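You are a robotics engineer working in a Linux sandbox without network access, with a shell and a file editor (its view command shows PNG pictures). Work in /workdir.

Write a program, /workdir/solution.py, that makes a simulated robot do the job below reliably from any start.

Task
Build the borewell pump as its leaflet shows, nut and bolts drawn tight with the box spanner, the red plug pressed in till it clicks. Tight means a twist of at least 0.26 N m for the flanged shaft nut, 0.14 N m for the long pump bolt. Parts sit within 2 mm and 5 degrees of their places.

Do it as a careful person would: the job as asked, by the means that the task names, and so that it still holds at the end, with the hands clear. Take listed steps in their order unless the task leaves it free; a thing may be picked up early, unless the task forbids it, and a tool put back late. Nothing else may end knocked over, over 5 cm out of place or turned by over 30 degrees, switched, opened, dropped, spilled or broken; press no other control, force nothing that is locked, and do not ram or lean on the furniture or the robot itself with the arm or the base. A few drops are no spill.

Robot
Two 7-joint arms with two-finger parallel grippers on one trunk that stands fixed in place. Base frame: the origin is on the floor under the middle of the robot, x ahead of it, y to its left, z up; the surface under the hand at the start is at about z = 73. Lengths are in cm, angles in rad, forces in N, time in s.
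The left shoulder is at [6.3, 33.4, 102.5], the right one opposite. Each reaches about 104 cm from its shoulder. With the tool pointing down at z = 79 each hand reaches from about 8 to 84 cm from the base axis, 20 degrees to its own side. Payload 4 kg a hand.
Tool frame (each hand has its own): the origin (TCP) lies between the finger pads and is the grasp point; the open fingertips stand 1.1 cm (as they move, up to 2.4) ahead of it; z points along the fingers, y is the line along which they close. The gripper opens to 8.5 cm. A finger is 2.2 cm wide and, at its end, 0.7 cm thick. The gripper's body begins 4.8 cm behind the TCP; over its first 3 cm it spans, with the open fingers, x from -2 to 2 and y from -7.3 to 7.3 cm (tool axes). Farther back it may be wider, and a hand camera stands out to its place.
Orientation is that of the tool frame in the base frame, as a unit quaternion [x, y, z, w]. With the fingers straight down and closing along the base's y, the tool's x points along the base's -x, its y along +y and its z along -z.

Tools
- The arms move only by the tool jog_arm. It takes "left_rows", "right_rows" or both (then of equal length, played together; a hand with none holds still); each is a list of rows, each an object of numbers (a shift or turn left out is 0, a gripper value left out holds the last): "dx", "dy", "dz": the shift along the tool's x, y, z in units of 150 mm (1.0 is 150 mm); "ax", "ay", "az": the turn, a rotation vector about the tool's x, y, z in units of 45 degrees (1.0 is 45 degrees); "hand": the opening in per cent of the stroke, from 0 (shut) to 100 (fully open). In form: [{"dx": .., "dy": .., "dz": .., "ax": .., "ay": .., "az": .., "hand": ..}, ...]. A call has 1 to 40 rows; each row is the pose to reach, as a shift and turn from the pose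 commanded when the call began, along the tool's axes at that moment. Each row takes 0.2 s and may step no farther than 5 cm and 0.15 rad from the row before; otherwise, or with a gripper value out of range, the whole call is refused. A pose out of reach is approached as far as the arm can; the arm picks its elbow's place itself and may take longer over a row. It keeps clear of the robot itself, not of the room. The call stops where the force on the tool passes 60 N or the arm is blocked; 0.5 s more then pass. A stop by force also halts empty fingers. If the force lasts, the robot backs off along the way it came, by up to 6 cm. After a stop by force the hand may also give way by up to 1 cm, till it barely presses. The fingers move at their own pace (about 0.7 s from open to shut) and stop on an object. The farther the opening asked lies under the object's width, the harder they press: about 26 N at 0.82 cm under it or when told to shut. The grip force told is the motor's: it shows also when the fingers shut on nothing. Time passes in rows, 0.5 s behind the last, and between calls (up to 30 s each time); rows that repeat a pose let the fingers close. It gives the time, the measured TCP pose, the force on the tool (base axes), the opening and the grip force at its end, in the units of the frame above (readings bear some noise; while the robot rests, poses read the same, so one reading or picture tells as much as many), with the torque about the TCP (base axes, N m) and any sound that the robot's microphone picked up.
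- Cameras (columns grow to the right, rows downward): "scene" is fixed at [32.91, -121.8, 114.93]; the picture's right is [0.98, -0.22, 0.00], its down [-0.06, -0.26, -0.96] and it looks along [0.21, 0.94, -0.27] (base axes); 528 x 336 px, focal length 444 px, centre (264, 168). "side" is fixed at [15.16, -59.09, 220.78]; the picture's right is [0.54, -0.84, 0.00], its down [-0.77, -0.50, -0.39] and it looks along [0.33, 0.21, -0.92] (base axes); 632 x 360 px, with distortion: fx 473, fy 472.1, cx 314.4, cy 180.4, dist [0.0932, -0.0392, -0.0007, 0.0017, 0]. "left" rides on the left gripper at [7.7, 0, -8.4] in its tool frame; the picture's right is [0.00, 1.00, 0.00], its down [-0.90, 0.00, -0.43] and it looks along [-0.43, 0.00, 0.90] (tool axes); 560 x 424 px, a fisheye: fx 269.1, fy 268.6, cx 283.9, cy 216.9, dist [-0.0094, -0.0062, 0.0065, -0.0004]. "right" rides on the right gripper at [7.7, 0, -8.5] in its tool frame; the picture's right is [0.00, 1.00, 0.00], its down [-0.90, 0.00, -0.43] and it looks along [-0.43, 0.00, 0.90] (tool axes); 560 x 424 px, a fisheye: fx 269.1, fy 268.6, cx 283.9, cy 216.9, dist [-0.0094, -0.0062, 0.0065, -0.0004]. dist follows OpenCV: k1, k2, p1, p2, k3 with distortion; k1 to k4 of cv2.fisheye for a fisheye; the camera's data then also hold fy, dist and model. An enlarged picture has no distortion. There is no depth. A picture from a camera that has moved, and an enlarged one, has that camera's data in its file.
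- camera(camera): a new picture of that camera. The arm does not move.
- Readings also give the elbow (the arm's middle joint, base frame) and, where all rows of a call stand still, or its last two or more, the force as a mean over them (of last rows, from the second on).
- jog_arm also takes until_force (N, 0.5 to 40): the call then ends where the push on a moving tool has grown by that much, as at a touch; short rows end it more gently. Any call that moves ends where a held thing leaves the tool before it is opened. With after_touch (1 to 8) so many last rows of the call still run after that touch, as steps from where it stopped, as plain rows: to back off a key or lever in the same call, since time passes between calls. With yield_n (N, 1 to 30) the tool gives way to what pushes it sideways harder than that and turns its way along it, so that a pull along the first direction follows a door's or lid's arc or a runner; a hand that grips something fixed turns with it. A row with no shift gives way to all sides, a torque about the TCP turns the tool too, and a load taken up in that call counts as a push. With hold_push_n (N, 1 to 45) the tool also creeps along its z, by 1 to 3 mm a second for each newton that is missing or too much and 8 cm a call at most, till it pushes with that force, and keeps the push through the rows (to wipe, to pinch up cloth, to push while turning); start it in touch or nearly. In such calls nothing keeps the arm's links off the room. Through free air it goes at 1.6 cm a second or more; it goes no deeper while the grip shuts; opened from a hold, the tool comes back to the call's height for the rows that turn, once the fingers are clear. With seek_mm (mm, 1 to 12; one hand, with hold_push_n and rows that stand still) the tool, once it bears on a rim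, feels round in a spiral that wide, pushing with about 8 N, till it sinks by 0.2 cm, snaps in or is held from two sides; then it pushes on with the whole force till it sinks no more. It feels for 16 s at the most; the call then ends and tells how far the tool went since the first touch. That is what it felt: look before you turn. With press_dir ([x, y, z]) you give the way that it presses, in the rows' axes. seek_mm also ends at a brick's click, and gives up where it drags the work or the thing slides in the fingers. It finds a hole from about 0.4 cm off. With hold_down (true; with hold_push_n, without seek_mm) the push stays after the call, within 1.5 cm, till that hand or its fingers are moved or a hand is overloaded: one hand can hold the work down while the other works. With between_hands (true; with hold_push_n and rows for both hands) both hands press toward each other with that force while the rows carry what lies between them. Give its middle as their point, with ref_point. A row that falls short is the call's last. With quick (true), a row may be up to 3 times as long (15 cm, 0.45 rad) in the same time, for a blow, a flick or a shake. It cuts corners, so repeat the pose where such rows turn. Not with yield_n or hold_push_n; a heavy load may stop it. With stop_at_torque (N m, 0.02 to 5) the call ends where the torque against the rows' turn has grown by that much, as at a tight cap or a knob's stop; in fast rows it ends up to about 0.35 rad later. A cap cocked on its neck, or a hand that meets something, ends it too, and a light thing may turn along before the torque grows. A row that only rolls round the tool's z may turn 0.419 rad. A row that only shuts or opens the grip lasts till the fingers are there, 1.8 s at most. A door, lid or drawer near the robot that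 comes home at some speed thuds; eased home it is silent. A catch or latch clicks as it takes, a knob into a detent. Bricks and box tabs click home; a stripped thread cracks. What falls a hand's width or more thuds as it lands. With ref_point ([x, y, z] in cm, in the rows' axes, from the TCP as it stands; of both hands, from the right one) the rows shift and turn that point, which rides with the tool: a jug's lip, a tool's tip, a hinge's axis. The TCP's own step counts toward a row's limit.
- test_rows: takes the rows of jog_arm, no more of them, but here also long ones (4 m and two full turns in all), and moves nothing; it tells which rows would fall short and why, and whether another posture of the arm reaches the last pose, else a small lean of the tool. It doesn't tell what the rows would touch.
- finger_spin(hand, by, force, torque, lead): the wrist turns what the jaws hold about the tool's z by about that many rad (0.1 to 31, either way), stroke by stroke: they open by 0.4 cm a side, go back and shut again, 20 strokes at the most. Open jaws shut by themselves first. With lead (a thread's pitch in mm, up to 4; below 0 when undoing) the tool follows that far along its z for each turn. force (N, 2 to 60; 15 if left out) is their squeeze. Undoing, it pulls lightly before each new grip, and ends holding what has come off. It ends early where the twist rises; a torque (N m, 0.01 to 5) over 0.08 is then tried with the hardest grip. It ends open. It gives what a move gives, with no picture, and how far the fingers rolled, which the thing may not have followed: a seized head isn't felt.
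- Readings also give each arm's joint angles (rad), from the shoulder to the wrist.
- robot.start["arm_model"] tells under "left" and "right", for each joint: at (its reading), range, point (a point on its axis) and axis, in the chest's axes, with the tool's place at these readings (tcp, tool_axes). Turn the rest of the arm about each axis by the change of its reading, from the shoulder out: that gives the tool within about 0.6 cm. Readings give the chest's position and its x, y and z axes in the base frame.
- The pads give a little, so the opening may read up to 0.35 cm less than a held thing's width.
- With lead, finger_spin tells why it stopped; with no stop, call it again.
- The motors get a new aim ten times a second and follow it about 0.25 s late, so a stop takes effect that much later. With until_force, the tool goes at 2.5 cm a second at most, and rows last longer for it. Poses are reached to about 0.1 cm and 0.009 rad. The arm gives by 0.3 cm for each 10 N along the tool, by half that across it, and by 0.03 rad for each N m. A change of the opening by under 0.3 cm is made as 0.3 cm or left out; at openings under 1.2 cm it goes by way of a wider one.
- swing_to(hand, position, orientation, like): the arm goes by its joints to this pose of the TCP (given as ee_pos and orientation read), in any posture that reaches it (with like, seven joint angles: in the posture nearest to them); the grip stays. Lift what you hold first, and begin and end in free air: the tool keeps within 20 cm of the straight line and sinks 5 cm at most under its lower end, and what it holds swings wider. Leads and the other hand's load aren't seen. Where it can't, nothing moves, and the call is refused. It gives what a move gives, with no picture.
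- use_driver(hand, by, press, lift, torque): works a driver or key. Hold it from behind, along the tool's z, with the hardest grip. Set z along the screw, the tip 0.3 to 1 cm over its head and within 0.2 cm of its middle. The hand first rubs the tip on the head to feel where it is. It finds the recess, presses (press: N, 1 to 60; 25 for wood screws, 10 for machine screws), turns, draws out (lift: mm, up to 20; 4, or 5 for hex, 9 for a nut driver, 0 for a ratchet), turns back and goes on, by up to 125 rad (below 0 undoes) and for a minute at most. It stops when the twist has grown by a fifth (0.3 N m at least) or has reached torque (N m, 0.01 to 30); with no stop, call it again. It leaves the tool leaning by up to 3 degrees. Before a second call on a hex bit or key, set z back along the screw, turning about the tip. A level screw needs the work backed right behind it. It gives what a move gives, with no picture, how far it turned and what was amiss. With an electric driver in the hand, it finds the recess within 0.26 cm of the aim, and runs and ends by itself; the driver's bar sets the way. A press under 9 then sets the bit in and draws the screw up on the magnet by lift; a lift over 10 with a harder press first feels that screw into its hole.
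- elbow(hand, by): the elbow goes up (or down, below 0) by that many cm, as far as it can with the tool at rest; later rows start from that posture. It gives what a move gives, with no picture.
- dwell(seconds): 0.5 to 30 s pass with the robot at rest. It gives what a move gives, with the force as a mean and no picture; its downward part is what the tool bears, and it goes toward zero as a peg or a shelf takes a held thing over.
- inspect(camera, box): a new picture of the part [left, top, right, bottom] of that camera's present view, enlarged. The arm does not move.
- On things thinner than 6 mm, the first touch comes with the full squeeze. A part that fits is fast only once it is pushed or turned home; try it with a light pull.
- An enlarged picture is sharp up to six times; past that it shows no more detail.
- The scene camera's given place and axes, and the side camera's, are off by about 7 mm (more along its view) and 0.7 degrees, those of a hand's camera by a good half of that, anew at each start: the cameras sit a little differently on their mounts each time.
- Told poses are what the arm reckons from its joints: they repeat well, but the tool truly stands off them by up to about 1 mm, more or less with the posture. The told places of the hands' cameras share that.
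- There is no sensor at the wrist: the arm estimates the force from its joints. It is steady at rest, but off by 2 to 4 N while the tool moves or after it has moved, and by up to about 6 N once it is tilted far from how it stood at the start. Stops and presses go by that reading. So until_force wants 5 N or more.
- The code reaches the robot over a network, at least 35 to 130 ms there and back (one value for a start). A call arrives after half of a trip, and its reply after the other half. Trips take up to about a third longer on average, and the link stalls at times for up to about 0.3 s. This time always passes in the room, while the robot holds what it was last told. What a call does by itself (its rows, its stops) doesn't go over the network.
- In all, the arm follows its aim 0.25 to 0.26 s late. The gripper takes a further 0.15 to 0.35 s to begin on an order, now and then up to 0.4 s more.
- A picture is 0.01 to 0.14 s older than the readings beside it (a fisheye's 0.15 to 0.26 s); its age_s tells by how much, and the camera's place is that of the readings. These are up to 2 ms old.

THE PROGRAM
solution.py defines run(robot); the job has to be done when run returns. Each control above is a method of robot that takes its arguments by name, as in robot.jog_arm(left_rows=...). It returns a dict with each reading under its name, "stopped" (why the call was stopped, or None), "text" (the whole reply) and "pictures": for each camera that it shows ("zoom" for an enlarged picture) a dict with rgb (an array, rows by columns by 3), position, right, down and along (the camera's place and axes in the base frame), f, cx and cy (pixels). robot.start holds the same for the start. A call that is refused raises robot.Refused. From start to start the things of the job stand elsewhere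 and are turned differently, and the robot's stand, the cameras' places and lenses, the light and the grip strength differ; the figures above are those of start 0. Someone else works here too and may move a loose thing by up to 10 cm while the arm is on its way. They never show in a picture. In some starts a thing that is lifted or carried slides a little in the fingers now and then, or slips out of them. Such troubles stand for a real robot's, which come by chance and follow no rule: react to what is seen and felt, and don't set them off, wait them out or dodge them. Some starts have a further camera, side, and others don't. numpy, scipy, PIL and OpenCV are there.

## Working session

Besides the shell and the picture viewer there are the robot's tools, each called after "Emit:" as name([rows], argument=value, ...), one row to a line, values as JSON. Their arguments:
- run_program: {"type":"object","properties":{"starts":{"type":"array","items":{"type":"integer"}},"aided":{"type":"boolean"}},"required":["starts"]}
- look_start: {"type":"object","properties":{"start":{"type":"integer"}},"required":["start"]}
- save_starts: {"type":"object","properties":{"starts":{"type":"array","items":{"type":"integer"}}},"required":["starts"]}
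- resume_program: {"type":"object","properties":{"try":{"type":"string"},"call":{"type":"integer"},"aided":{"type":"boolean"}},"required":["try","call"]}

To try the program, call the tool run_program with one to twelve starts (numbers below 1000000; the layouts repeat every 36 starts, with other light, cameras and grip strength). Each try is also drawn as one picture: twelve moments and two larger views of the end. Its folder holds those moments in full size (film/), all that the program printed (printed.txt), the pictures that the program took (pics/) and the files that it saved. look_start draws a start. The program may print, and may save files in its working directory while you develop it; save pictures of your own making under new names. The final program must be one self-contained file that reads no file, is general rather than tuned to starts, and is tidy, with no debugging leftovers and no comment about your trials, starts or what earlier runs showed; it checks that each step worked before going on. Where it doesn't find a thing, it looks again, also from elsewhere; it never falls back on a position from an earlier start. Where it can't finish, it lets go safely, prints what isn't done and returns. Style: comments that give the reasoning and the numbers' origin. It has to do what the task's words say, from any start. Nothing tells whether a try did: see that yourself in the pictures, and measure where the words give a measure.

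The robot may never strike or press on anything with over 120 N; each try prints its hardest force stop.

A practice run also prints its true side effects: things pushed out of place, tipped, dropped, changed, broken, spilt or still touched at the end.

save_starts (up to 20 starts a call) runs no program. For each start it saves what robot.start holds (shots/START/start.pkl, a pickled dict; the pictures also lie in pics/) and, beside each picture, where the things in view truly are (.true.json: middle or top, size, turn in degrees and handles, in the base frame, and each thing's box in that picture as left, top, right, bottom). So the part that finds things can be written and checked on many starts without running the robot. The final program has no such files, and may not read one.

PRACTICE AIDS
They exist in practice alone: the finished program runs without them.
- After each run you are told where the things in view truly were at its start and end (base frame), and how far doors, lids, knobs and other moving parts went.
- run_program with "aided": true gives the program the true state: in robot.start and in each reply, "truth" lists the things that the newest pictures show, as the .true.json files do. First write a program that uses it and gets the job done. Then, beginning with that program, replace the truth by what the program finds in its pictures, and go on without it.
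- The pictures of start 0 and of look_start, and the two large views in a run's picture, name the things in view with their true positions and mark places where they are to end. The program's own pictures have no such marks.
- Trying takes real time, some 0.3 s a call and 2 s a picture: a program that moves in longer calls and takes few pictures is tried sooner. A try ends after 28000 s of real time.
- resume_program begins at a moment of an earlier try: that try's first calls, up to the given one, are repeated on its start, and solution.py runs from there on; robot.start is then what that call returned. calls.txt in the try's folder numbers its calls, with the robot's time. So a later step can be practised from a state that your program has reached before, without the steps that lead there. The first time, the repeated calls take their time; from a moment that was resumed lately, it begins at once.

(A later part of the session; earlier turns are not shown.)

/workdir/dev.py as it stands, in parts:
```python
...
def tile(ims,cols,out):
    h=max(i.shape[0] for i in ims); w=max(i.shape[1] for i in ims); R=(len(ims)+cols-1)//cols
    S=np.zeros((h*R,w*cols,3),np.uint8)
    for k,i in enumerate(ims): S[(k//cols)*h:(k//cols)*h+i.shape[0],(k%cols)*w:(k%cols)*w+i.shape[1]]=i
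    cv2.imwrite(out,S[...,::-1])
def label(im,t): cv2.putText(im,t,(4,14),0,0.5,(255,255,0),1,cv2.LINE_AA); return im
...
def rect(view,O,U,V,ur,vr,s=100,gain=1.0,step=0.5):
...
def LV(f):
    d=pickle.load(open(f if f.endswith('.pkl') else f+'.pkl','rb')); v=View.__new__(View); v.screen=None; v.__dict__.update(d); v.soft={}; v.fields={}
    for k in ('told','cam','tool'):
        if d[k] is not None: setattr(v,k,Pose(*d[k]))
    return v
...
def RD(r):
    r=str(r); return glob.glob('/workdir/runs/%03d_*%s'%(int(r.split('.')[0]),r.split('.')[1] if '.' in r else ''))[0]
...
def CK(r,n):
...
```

Emit:
run_program(starts=[3,6,7,13,14,17], aided=true)

```text
start 3: the program ran to its end; ended at 321 s after 178 calls; force stops 0; side effects: none; picture: runs/056_start3/film.png
truly, at the start (base frame, cm): fibre thrust washer middle [63.7, -8.8, 74.7], turned -90.0 degrees; black stage impeller middle [39.5, -33.9, 74.0], turned -161.0 degrees; cream diffuser bowl middle [33.8, -52.5, 74.2], turned 55.0 degrees; black stage impeller middle [45.3, 8.7, 74.0], turned -5.0 degrees; cream diffuser bowl middle [62.9, -46.7, 74.2], turned -102.0 degrees; black stage impeller middle [48.0, -25.2, 74.0], turned -23.0 degrees; cream diffuser bowl middle [42.9, -42.7, 74.2], turned -33.0 degrees; black stage impeller middle [53.3, -5.1, 74.0], turned 174.0 degrees; cream diffuser bowl middle [47.1, -65.3, 74.2], turned -49.0 degrees; bronze shaft sleeve middle [52.2, -15.2, 73.6], turned -99.0 degrees; grey valve body middle [70.0, -35.0, 74.9], turned -175.0 degrees; blue valve poppet middle [70.8, -24.1, 74.3], turned -152.0 degrees; brass discharge head middle [62.3, -72.6, 75.1], turned -27.0 degrees; flanged shaft nut middle [63.7, -13.5, 74.7], turned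 -90.0 degrees; long pump bolt middle [71.8, -0.5, 81.7], turned -90.0 degrees; long pump bolt middle [72.2, -4.6, 81.7], turned -90.0 degrees
truly, at the end (base frame, cm): fibre thrust washer middle [63.6, -9.5, 74.6], turned -64.0 degrees; black stage impeller middle [39.5, -33.9, 74.0], turned -161.0 degrees; cream diffuser bowl middle [33.8, -52.5, 74.2], turned 55.0 degrees; black stage impeller middle [45.3, 8.7, 74.0], turned -5.0 degrees; cream diffuser bowl middle [62.9, -46.7, 74.2], turned -102.0 degrees; black stage impeller middle [48.0, -25.2, 74.0], turned -23.0 degrees; cream diffuser bowl middle [42.9, -42.7, 74.2], turned -33.0 degrees; black stage impeller middle [53.3, -5.1, 74.0], turned 174.0 degrees; cream diffuser bowl middle [47.1, -65.3, 74.2], turned -49.0 degrees; bronze shaft sleeve middle [52.2, -15.2, 73.6], turned -99.0 degrees; grey valve body middle [70.0, -35.0, 74.9], turned -175.0 degrees; blue valve poppet middle [70.8, -24.1, 74.3], turned -152.0 degrees; brass discharge head middle [62.3, -72.6, 75.1], turned -27.0 degrees; flanged shaft nut middle [62.8, -11.5, 74.1], turned 30.0 degrees; long pump bolt middle [56.4, -6.7, 73.5], turned -63.0 degrees; long pump bolt middle [60.9, -13.7, 74.5], turned 123.0 degrees

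start 6: the program ran to its end; ended at 336 s after 180 calls; force stops 0; side effects: none; picture: runs/056_start6/film.png
truly, at the start (base frame, cm): fibre thrust washer middle [63.7, -3.8, 74.7], turned -90.0 degrees; black stage impeller middle [27.8, 7.5, 74.0], turned -58.0 degrees; cream diffuser bowl middle [41.7, -53.5, 74.2], turned -93.0 degrees; black stage impeller middle [44.0, 9.3, 74.0], turned -111.0 degrees; cream diffuser bowl middle [45.1, -31.6, 74.2], turned -76.0 degrees; black stage impeller middle [48.8, -13.5, 74.0], turned 147.0 degrees; cream diffuser bowl middle [55.0, -45.7, 74.2], turned -165.0 degrees; black stage impeller middle [73.5, -20.7, 74.0], turned -113.0 degrees; cream diffuser bowl middle [65.4, -47.8, 74.2], turned 53.0 degrees; bronze shaft sleeve middle [53.8, 1.9, 73.6], turned 59.0 degrees; grey valve body middle [30.2, -35.6, 74.9], turned -3.0 degrees; blue valve poppet middle [62.4, 13.8, 74.3], turned -52.0 degrees; brass discharge head middle [69.1, -62.8, 75.1], turned -118.0 degrees; flanged shaft nut middle [63.7, -8.5, 74.7], turned -90.0 degrees; long pump bolt middle [71.8, 4.5, 81.7], turned -90.0 degrees; long pump bolt middle [72.2, 0.4, 81.7], turned -90.0 degrees
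truly, at the end (base frame, cm): fibre thrust washer middle [65.4, 5.9, 73.2], turned 141.0 degrees; black stage impeller middle [27.8, 7.5, 74.0], turned -58.0 degrees; cream diffuser bowl middle [41.7, -53.5, 74.2], turned -93.0 degrees; black stage impeller middle [44.0, 9.3, 74.0], turned -111.0 degrees; cream diffuser bowl middle [45.1, -31.6, 74.2], turned -76.0 degrees; black stage impeller middle [48.8, -13.5, 74.0], turned 147.0 degrees; cream diffuser bowl middle [55.0, -45.7, 74.2], turned -165.0 degrees; black stage impeller middle [73.5, -20.7, 74.0], turned -113.0 degrees; cream diffuser bowl middle [65.4, -47.8, 74.2], turned 53.0 degrees; bronze shaft sleeve middle [53.8, 1.9, 73.6], turned 59.0 degrees; grey valve body middle [30.2, -35.6, 74.9], turned -3.0 degrees; blue valve poppet middle [62.4, 13.8, 74.3], turned -52.0 degrees; brass discharge head middle [69.1, -62.8, 75.1], turned -118.0 degrees; flanged shaft nut middle [62.4, -12.6, 73.6], turned -79.0 degrees; long pump bolt middle [55.6, 1.3, 73.5], turned 113.0 degrees; long pump bolt middle [80.7, 17.6, 73.5], turned -34.0 degrees

start 7: the program ran to its end; ended at 341 s after 180 calls; force stops 0; side effects: none; picture: runs/056_start7/film.png
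truly, at the start (base frame, cm): fibre thrust washer middle [63.7, -3.8, 74.7], turned -90.0 degrees; black stage impeller middle [64.7, 12.1, 74.0], turned 105.0 degrees; cream diffuser bowl middle [60.8, -40.7, 74.2], turned -102.0 degrees; black stage impeller middle [66.9, -17.1, 74.0], turned 158.0 degrees; cream diffuser bowl middle [70.9, -27.1, 74.2], turned 176.0 degrees; black stage impeller middle [51.8, -38.5, 74.0], turned 42.0 degrees; cream diffuser bowl middle [69.4, -40.6, 74.2], turned -176.0 degrees; black stage impeller middle [41.2, -29.0, 74.0], turned -38.0 degrees; cream diffuser bowl middle [51.0, -62.2, 74.2], turned 0.0 degrees; bronze shaft sleeve middle [46.5, -4.6, 73.6], turned 11.0 degrees; grey valve body middle [73.4, -61.7, 74.9], turned -15.0 degrees; blue valve poppet middle [41.8, 3.2, 74.3], turned 63.0 degrees; brass discharge head middle [49.5, -49.7, 75.1], turned -76.0 degrees; flanged shaft nut middle [63.6, -8.4, 74.7], turned -95.0 degrees; long pump bolt middle [71.8, 4.5, 81.7], turned -90.0 degrees; long pump bolt middle [72.2, 0.4, 81.7], turned -90.0 degrees
truly, at the end (base frame, cm): fibre thrust washer middle [63.8, -3.8, 74.7], turned -92.0 degrees; black stage impeller middle [64.7, 12.1, 74.0], turned 105.0 degrees; cream diffuser bowl middle [60.8, -40.7, 74.2], turned -102.0 degrees; black stage impeller middle [66.9, -17.1, 74.0], turned 158.0 degrees; cream diffuser bowl middle [70.9, -27.1, 74.2], turned 176.0 degrees; black stage impeller middle [51.8, -38.5, 74.0], turned 42.0 degrees; cream diffuser bowl middle [69.4, -40.6, 74.2], turned -176.0 degrees; black stage impeller middle [41.2, -29.0, 74.0], turned -38.0 degrees; cream diffuser bowl middle [51.0, -62.2, 74.2], turned 0.0 degrees; bronze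 shaft sleeve middle [46.5, -4.6, 73.6], turned 11.0 degrees; grey valve body middle [73.4, -61.7, 74.9], turned -15.0 degrees; blue valve poppet middle [41.8, 3.2, 74.3], turned 63.0 degrees; brass discharge head middle [49.5, -49.7, 75.1], turned -76.0 degrees; flanged shaft nut middle [63.8, -8.5, 74.7], turned -97.0 degrees; long pump bolt middle [72.2, 4.6, 81.7], turned -83.0 degrees; long pump bolt middle [73.6, 9.2, 76.7], turned 89.0 degrees

start 13: the program ran to its end; ended at 337 s after 178 calls; force stops 0; side effects: none; picture: runs/056_start13/film.png
truly, at the start (base frame, cm): fibre thrust washer middle [63.7, -3.8, 74.7], turned -90.0 degrees; black stage impeller middle [55.7, -12.9, 74.0], turned -96.0 degrees; cream diffuser bowl middle [69.3, -28.1, 74.2], turned 136.0 degrees; black stage impeller middle [43.7, 7.2, 74.0], turned 103.0 degrees; cream diffuser bowl middle [51.9, -39.4, 74.2], turned 64.0 degrees; black stage impeller middle [44.5, -14.5, 74.0], turned -41.0 degrees; cream diffuser bowl middle [42.2, -61.2, 74.2], turned 176.0 degrees; black stage impeller middle [56.2, 0.2, 74.0], turned -157.0 degrees; cream diffuser bowl middle [67.7, -37.1, 74.2], turned 84.0 degrees; bronze shaft sleeve middle [58.2, 12.1, 73.6], turned 4.0 degrees; grey valve body middle [37.1, -40.9, 74.9], turned 133.0 degrees; blue valve poppet middle [42.7, -2.5, 74.3], turned -107.0 degrees; brass discharge head middle [62.4, -45.0, 75.1], turned 1.0 degrees; flanged shaft nut middle [63.7, -8.5, 74.7], turned -90.0 degrees; long pump bolt middle [71.8, 4.5, 81.7], turned -90.0 degrees; long pump bolt middle [72.2, 0.4, 81.7], turned -90.0 degrees
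truly, at the end (base frame, cm): fibre thrust washer middle [59.3, -5.5, 73.2], turned -109.0 degrees; black stage impeller middle [55.7, -12.9, 74.0], turned -96.0 degrees; cream diffuser bowl middle [69.3, -28.1, 74.2], turned 136.0 degrees; black stage impeller middle [43.7, 7.2, 74.0], turned 103.0 degrees; cream diffuser bowl middle [51.9, -39.4, 74.2], turned 64.0 degrees; black stage impeller middle [44.5, -14.5, 74.0], turned -41.0 degrees; cream diffuser bowl middle [42.2, -61.2, 74.2], turned 176.0 degrees; black stage impeller middle [56.2, 0.2, 74.0], turned -157.0 degrees; cream diffuser bowl middle [67.7, -37.1, 74.2], turned 84.0 degrees; bronze shaft sleeve middle [58.2, 12.1, 73.6], turned 4.0 degrees; grey valve body middle [37.1, -40.9, 74.9], turned 133.0 degrees; blue valve poppet middle [42.7, -2.5, 74.3], turned -107.0 degrees; brass discharge head middle [62.4, -45.0, 75.1], turned 1.0 degrees; flanged shaft nut middle [63.2, -9.8, 74.4], turned -78.0 degrees; long pump bolt middle [71.7, 4.5, 81.7], turned -85.0 degrees; long pump bolt middle [72.2, 0.5, 81.7], turned -77.0 degrees

start 14: the program ran to its end; ended at 329 s after 180 calls; force stops 0; side effects: none; picture: runs/056_start14/film.png
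truly, at the start (base frame, cm): fibre thrust washer middle [68.7, -13.8, 74.7], turned -90.0 degrees; black stage impeller middle [52.0, -40.1, 74.0], turned 58.0 degrees; cream diffuser bowl middle [37.6, -35.5, 74.2], turned 149.0 degrees; black stage impeller middle [47.3, -7.0, 74.0], turned 17.0 degrees; cream diffuser bowl middle [59.7, -79.2, 74.2], turned 164.0 degrees; black stage impeller middle [60.4, -6.2, 74.0], turned -19.0 degrees; cream diffuser bowl middle [72.2, -29.9, 74.2], turned -175.0 degrees; black stage impeller middle [70.3, 8.4, 74.0], turned -90.0 degrees; cream diffuser bowl middle [54.9, -57.2, 74.2], turned -103.0 degrees; bronze shaft sleeve middle [51.8, 4.2, 73.6], turned 35.0 degrees; grey valve body middle [63.3, -50.3, 74.9], turned 98.0 degrees; blue valve poppet middle [52.3, -32.5, 74.3], turned -44.0 degrees; brass discharge head middle [67.1, -68.2, 75.1], turned 3.0 degrees; flanged shaft nut middle [68.7, -18.5, 74.7], turned -90.0 degrees; long pump bolt middle [76.8, -5.5, 81.7], turned -90.0 degrees; long pump bolt middle [77.2, -9.6, 81.7], turned -90.0 degrees
truly, at the end (base frame, cm): fibre thrust washer middle [71.9, -11.7, 73.2], turned -4.0 degrees; black stage impeller middle [52.0, -40.1, 74.0], turned 58.0 degrees; cream diffuser bowl middle [37.6, -35.5, 74.2], turned 149.0 degrees; black stage impeller middle [47.3, -7.0, 74.0], turned 17.0 degrees; cream diffuser bowl middle [59.7, -79.2, 74.2], turned 164.0 degrees; black stage impeller middle [60.4, -6.2, 74.0], turned -19.0 degrees; cream diffuser bowl middle [72.2, -29.9, 74.2], turned -175.0 degrees; black stage impeller middle [70.3, 8.4, 74.0], turned -90.0 degrees; cream diffuser bowl middle [54.9, -57.2, 74.2], turned -103.0 degrees; bronze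 shaft sleeve middle [51.8, 4.2, 73.6], turned 35.0 degrees; grey valve body middle [63.3, -50.3, 74.9], turned 98.0 degrees; blue valve poppet middle [52.3, -32.5, 74.3], turned -44.0 degrees; brass discharge head middle [67.1, -68.2, 75.1], turned 3.0 degrees; flanged shaft nut middle [68.6, -22.8, 73.8], turned 168.0 degrees; long pump bolt middle [72.4, -12.7, 78.0], turned -21.0 degrees; long pump bolt middle [89.3, -14.0, 73.5], turned -78.0 degrees

start 17: the program ran to its end; ended at 331 s after 180 calls; force stops 0; side effects: none; picture: runs/056_start17/film.png
truly, at the start (base frame, cm): fibre thrust washer middle [63.7, -3.8, 74.7], turned -90.0 degrees; black stage impeller middle [48.9, -7.8, 74.0], turned -158.0 degrees; cream diffuser bowl middle [36.4, -21.8, 74.2], turned 173.0 degrees; black stage impeller middle [38.3, -4.0, 74.0], turned 84.0 degrees; cream diffuser bowl middle [40.5, -52.3, 74.2], turned 7.0 degrees; black stage impeller middle [55.0, 7.2, 74.0], turned -98.0 degrees; cream diffuser bowl middle [67.0, -29.8, 74.2], turned -72.0 degrees; black stage impeller middle [66.5, -20.5, 74.0], turned -39.0 degrees; cream diffuser bowl middle [45.2, -23.1, 74.2], turned 33.0 degrees; bronze shaft sleeve middle [66.2, 11.1, 73.6], turned -147.0 degrees; grey valve body middle [52.8, -46.8, 74.9], turned -127.0 degrees; blue valve poppet middle [47.2, 14.3, 74.3], turned -144.0 degrees; brass discharge head middle [47.4, -35.0, 75.1], turned 14.0 degrees; flanged shaft nut middle [63.7, -8.5, 74.7], turned -90.0 degrees; long pump bolt middle [71.8, 4.5, 81.7], turned -90.0 degrees; long pump bolt middle [72.2, 0.4, 81.7], turned -90.0 degrees
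truly, at the end (base frame, cm): fibre thrust washer middle [66.5, -3.9, 73.5], turned -94.0 degrees; black stage impeller middle [48.9, -7.8, 74.0], turned -158.0 degrees; cream diffuser bowl middle [36.4, -21.8, 74.2], turned 173.0 degrees; black stage impeller middle [38.3, -4.0, 74.0], turned 84.0 degrees; cream diffuser bowl middle [40.5, -52.3, 74.2], turned 7.0 degrees; black stage impeller middle [55.0, 7.2, 74.0], turned -98.0 degrees; cream diffuser bowl middle [67.0, -30.0, 74.2], turned -72.0 degrees; black stage impeller middle [68.8, -24.6, 74.0], turned -29.0 degrees; cream diffuser bowl middle [45.2, -23.1, 74.2], turned 33.0 degrees; bronze shaft sleeve middle [66.2, 11.1, 73.6], turned -147.0 degrees; grey valve body middle [52.8, -46.8, 74.9], turned -127.0 degrees; blue valve poppet middle [47.2, 14.3, 74.3], turned -144.0 degrees; brass discharge head middle [47.4, -35.0, 75.1], turned 14.0 degrees; flanged shaft nut middle [64.2, -7.0, 74.3], turned 69.0 degrees; long pump bolt middle [65.3, 0.2, 76.2], turned 105.0 degrees; long pump bolt middle [62.5, 5.2, 73.5], turned -131.0 degrees
```

```bash
cd /workdir && grep -h 'DROP\|trouble' runs/056_*/log.txt | tr -s ' ' | tr '\n' ';' | cut -c1-1500; cat > mos.py <<'E'
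from dev import *
def lastviews(r,n=7):
    fs=sorted(glob.glob(RD(r)+'/v*.pkl'))[-n:]; return [LV(x) for x in fs]
if __name__=='__main__':
    ims=[]
    for r in sys.argv[1:]:
        V=lastviews(r); ck=sorted(int(x.split('ck')[-1][:-4]) for x in glob.glob(RD(r)+'/ck*.txt'))[-1]; f=CK(r,ck)
        c=f.rack.p+[-3,0,0]; v=min(V,key=lambda v:np.linalg.norm((v.cam.p-c)[:2]))
        ims.append(label(rect(v,[c[0],c[1],73.4],[0,-1,0],[1,0,0],(-24,22),(-22,24),9,1.2,step=100),r))
    tile(ims,3,'v/a.png')
E
python3 mos.py 56.3 56.6 56.7 56.13 56.14 56.17
```

```text
DROP washer 5 [-2.188 -7.52 9.815];DROP nut 4 [-2.493 -6.754 7.175];DROP spanner 3 [-2.632 -2.659 17.015];DROP bolt 4 [-1.506 -2.312 28.925];DROP bolt 2 [-3.219 -1.786 23.295];DROP washer 2 [-1.232 -3.604 8.538];DROP nut 5 [-2.627 -6.868 9.688];DROP spanner 4 [-4.51 -5.299 16.558];DROP bolt 7 [-4.046 -6.593 28.938];DROP bolt 3 [-6.669 -2.218 23.208];DROP washer 4 [-2.064 -6.593 8.499];DROP nut 3 [-2.029 -5.526 7.069];DROP spanner 2 [-2.484 -2.702 16.919];DROP bolt 6 [-3.126 -5.127 28.979];DROP bolt 4 [-5.783 -3.408 23.289];DROP washer 4 [-2.097 -6.662 8.912];DROP nut 2 [-1.02 -2.72 9.562];DROP spanner 7 [-7.449 -9.242 16.662];DROP bolt 8 [-4.782 -7.272 28.872];DROP bolt 7 [-9.219 -8.508 23.212];DROP washer 7 [-3.036 -9.67 10.86 ];DROP nut 6 [-3.636 -9.708 7.17 ];DROP spanner 6 [-6.665 -8. 16.96 ];DROP bolt 5 [-2.39 -3.804 28.89 ];DROP bolt 7 [-8.788 -8.311 23.22 ];DROP washer 2 [-1.156 -3.591 8.432];DROP nut 3 [-1.973 -5.405 7.072];DROP spanner 7 [-7.527 -9.328 16.682];DROP bolt 7 [-3.918 -6.56 29.002];DROP bolt 2 [-3.641 -0.675 23.262];
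```

```bash
cd /workdir && ls && wc -l src/*.py && cat mk.sh && cat dbg.py && cat ex4.py && cat ex11.py
```

```text
arm.py
dbg.py
dev.py
ex1.py
ex10.py
ex11.py
ex2.py
ex3.py
ex4.py
ex5.py
ex6.py
ex7.py
ex8.py
ex9.py
fix3.npy
lg.sh
lib0.py
m1.py
m2.py
mk.sh
mos.py
ov.py
pics
pre1.py
rect.py
rs.sh
runs
sheet.py
shots
solution.py
src
src_old
src_old2
src_old3
src_old4
src_old5
start0
sub.py
t1.py
t10.py
t11.py
t12.py
t2.py
t3.py
t4.py
t5.py
t6.py
t7.py
t8.py
t9.py
v
   108 src/a_head.py
   320 src/b_vision.py
   181 src/c_shapes.py
   170 src/d_hand.py
    34 src/e_calib.py
   115 src/f_survey.py
    84 src/g_room.py
   190 src/h_arm.py
   171 src/h_picker.py
   151 src/i_finder.py
   168 src/i_fitter.py
   270 src/j_build.py
    12 src/k_run.py
  1974 total
#!/bin/bash
cd /workdir; cat src/*.py "$@" > solution.py; python3 -c "import ast;ast.parse(open('solution.py').read())" && wc -l solution.py


# ======================= development only
import pickle as _pk, time as _time, io as _io, base64 as _b64, zlib as _zl, sys as _sys, traceback as _tb
np.set_printoptions(precision=3, suppress=True, linewidth=200, legacy='1.25')
import builtins as _bi
_LOG=open('log.txt','w',buffering=1)
_J=open('joints.txt','w',buffering=1)
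say=_bi.print
def print(*a,**k): _bi.print(*a,file=_LOG)
_N={'call':0,'pic':0,'t':0}
def dump(view,name):
    d={k:v for k,v in view.__dict__.items() if k not in('soft','fields','screen')}
    for k in ('told','cam','tool'): d[k]=None if d[k] is None else (d[k].p,d[k].R)
    _pk.dump(d,open(name+'.pkl','wb'))
class _Spy:
    def __init__(s,r): s._r=r; s.start=r.start; s.Refused=r.Refused
    def __getattr__(s,n):
        f=getattr(s._r,n)
        def g(**k):
            _N['call']+=1; rep=f(**k); _N['t']=rep.get('time_s',_N['t'])
            if n in('jog_arm','swing_to','elbow'):
                sd='left' if 'left_rows' in k or k.get('hand')=='left' else 'right'
                _J.write('%d %s %s %d %s\n'%(_N['call'],sd,n,len(k.get(sd+'_rows',[])),' '.join('%.3f'%v for key in('ee_pos','orientation','joint angles','elbow') for v in rep[sd+'_'+key])))
            if n in('finger_spin','use_driver') or rep.get('stopped') or 'stopped in row' in rep['text'] or 'seek_mm' in k or any(w in rep['text'] for w in('heard',)):
                print('  #%d t%.0f %s'%(_N['call'],_N['t'],n),{a:b for a,b in k.items() if 'rows' not in a},'|',' '.join(l for l in rep['text'].split('\n') if not l.startswith(('left_','right_','chest','time_s','right joints','left joints'))),'F',rep.get('right_force'),'T',rep.get('right_wrist_torque'),'w',rep.get('right_gripper_width'))
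            return rep
        return g
_KINDS={k:v for k,v in list(globals().items()) if isinstance(v,Kind)}
def _name(shape): return next((k for k,v in _KINDS.items() if v.shape is shape),'SPANNER' if shape is TUBE else 'HOLE' if shape is HOLSTER else 'EYE' if shape is EYE else 'pump')
_look=Hand.look
def _look2(s,*a,**k):
    v=_look(s,*a,**k); v.n=_N['call']; dump(v,'v%04d'%v.n); return v
Hand.look=_look2
_locate=locate
def locate(view,shape,guesses,*a,**k):
    f=_locate(view,shape,guesses,*a,**k); g=guesses[len(guesses)//2]; who=_sys._getframe(1).f_code.co_name
    if who not in('calibrate','measure_load','attitude'): _show(view,shape,f,g,who)
    return f
_refine=refine
def refine(views,shape,*a,**k):
    f=_refine(views,shape,*a,**k); fr=_sys._getframe(1)
    if fr.f_code.co_name=='measure_load':
        me=fr.f_back.f_locals['self']
        for v in views: _show(v,shape,f,me.hand.pose@me.hand.load.pose,'held' if v is views[0] else None)
    return f
_attitude=attitude
def attitude(views,thing,table):
    f=_attitude(views,thing,table); _pk.dump((thing.kind.name,thing.pose.p,thing.pose.R,thing.perched,table,[v.n for v in views]),open('s%04d.pkl'%views[0].n,'wb'))
    for v in views: _show(v,thing.kind.shape,f,thing.pose,None)
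    print('  #%d,%d study %s %.2f tilt %.0f'%(views[0].n,views[1].n,thing.kind.name,f.score,f.pose.tilt/DEG),'mid',f.pose([0,0,thing.kind.height/2]).round(2),'low %.2f'%(f.pose(thing.kind.points)[:,2].min()-table))
    return f
def _show(view,shape,f,g,who):
    if 1:
        d=f.pose.beyond(g)/np.repeat([1,DEG],3)
        if who: print('  #%d %s %s %.2f'%(view.n,who,_name(shape),f.score),'d',d.round(2),'sd',None if f.cov is None else (np.sqrt(np.diag(f.cov))/np.repeat([1,DEG],3)).round(2))
        _pk.dump((_name(shape),f.pose.p,f.pose.R,g.p,g.R),open('f%04d_%s.pkl'%(view.n,_name(shape)),'wb'))
        if not hasattr(view,'im'): view.im=view.rgb.copy()
        for u,v in view.project(f.pose(view.edge_points(shape,f.pose)[0])):
            cv2.circle(view.im,(int(u*8),int(v*8)),6,(0,255,0) if _name(shape)!='pump' else (0,255,255),-1,cv2.LINE_AA,3)
        cv2.imwrite('o%04d.jpg'%view.n,view.im[...,::-1])
_CL={k:v for k,v in list(globals().items()) if isinstance(v,type) and k in('Pose','Thing','Shape','Room','Hand','Arm','Picker','View','Fitter','Builder')}
def _enc(x):
    if isinstance(x,Kind): return ('K',next(k for k,v in _KINDS.items() if v is x))
    if type(x).__name__ in _CL: return ('O',type(x).__name__,{k:_enc(v) for k,v in x.__dict__.items() if k not in('robot','reply','rgb','soft','fields') and not(k=='room' and isinstance(x,Hand))})
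    if isinstance(x,list): return [_enc(v) for v in x]
    if isinstance(x,set): return ('S',[_enc(v) for v in x])
    if isinstance(x,dict): return ('D',[(_enc(k),_enc(v)) for k,v in x.items()])
    return ('V',x)
def _dec(x):
    if isinstance(x,list): return [_dec(v) for v in x]
    if x[0]=='K': return _KINDS[x[1]]
    if x[0]=='V': return x[1]
    if x[0]=='S': return {_dec(v) for v in x[1]}
    if x[0]=='D': return {_dec(k):_dec(v) for k,v in x[1]}
    c=_CL.get({'Fitter':'Builder','Arm':'Picker'}.get(x[1],x[1])); o=c.__new__(c); o.__dict__.update({k:_dec(v) for k,v in x[2].items()}); return o
def mark(f,name):
    print('== %s at call %d t %.0f'%(name,_N['call'],_N['t']))
    open('ck%d.txt'%_N['call'],'w').write(_b64.b64encode(_zl.compress(_pk.dumps((_N['call'],_enc(f))))).decode())
_S0={'chest position': [0.0, 0.01, 102.47], 'chest axes': [[1.0, 0.0004, 0.0], [-0.0004, 1.0, 0.0], [0.0, 0.0, 1.0]], 'arm_model': {'left': {'at': [0.625, 0.45501, 0.00559, 0.87685, -0.00244, 1.80973, 2.5206], 'range': [[-3.05433, 3.05433], [-2.19911, 2.19911], [-3.05433, 3.05433], [0.03491, 2.53073], [-3.05433, 3.05433], [-2.04204, 2.04204], [-3.05433, 3.05433]], 'point': [[6.0, 33.0, -12.84], [6.31, 33.44, 0.0], [14.19, 28.54, 18.9], [21.32, 22.61, 37.79], [37.42, 10.32, 42.72], [45.78, 4.32, 45.23], [45.77, 4.31, 28.48]], 'axis': [[0.0, 0.0, -1.0], [0.5851, 0.811, 0.0], [0.3565, -0.2572, 0.8982], [0.581, 0.8139, 0.0024], [0.7905, -0.565, 0.2365], [0.5815, 0.8136, 0.0001], [-0.0001, 0.0002, -1.0]], 'slides': [False, False, False, False, False, False, False], 'tcp': [45.77, 4.31, 14.28], 'tool_axes': [[-1.0, -0.0004, 0.0001], [-0.0004, 1.0, 0.0002], [-0.0001, 0.0002, -1.0]]}, 'right': {'at': [-0.98786, 0.67282, -1.74254, 1.56992, 0.66654, 1.67761, 2.42182], 'range': [[-3.05433, 3.05433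], [-2.19911, 2.19911], [-3.05433, 3.05433], [0.03491, 2.53073], [-3.05433, 3.05433], [-2.04204, 2.04204], [-3.05433, 3.05433]], 'point': [[6.0, -33.0, -12.84], [5.55, -33.3, 0.0], [12.24, -44.59, 16.45], [19.09, -55.19, 33.3], [34.35, -41.21, 35.92], [42.27, -34.28, 37.06], [42.28, -34.27, 20.31]], 'axis': [[0.0, 0.0, 1.0], [0.8348, 0.5505, 0.0], [-0.3431, 0.5202, -0.7821], [-0.5669, 0.5493, 0.614], [-0.7493, -0.6535, -0.1072], [-0.6573, 0.7537, -0.0009], [-0.001, 0.0004, 1.0]], 'slides': [False, False, False, False, False, False, False], 'tcp': [42.29, -34.28, 6.11], 'tool_axes': [[-1.0, 0.0026, -0.001], [0.0026, 1.0, -0.0004], [0.001, -0.0004, -1.0]]}}}
def restore(robot,text,call=None):
    _N['call'],e=_pk.loads(_zl.decompress(_b64.b64decode(text))); _N['call']=call or _N['call']; f=_dec(e); f.robot=f.hand.robot=f.left.robot=robot; f.hand.room=f.left.room=f.room
    f.room.__dict__.setdefault('dropped',getattr(f,'dropped',set())); f.hand.shunned=[]; f.left.shunned=[]; f.left.read(robot.start)
    for h in (f.hand,f.left):
        if not hasattr(h,'model'): h.chest=Pose(_S0['chest position'],np.transpose(_S0['chest axes'])); h.model={k:np.array(v,float) for k,v in _S0['arm_model'][h.side].items()}
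    old=f.hand.pose; f.hand.read(robot.dwell(seconds=0.5)); f.hand.pose=f.hand.measured; print('resumed, off by',f.hand.pose.beyond(old)); return f
def guarded(fn):
    def run(robot):
        try: fn(_Spy(robot))
        except Exception as e:
            print(_tb.format_exc()); say('EXC',repr(e)[:200])
    return run

_run=run
@guarded
def run(robot):
    _run(robot); say(open('log.txt').read().strip().split('\n')[-1][:150])


def drop(f,kind,leans,k):
    hand=f.hand; target=f.base@Pose([0,0,21 if kind is BOLT else 15.5])
    f.fetch(kind,leans,target)
    poses=hand.route(hand.pose,hand.delivery(hand.load.pose,target,0),hand.width,hand.load)[:k+4]
    rows=hand.rows(poses)
    for r in rows['right_rows'][k-1:]: r['hand']=100*(hand.held+(0.5 if kind is WASHER else 1.2))/8.5
    hand.read(f.robot.jog_arm(**rows)); hand.pose=hand.measured
    print('DROP',kind.name,k,hand.pose.p-hand.taken.pose.p)
    hand.load=None; f.room.dropped.add(kind); hand.travel(hand.pose.moved(2*UP)); return hand.taken

@guarded
def run(robot):
    f=Builder(robot); f.start(); f.set_up(); mark(f,'set up')
    rng=np.random.default_rng(int(abs(robot.start['right_ee_pos'][0])*100)); T=[]
    for kind,leans in ((WASHER,LEANS),(NUT,(0,)),(SPANNER,(-20,-25,-30)),(BOLT,(-20,-25,-30,-35,-40)),(BOLT,(-20,-25,-30,-35,-40))):
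        try:
            t=drop(f,kind,leans,int(rng.integers(2,9))); t.loose=False; f.room.things.append(t); T.append(t)
        except Trouble as e: print('trouble',e)
    for t in T: t.loose=True
    mark(f,'dropped'); f.tour(); mark(f,'tour')
```

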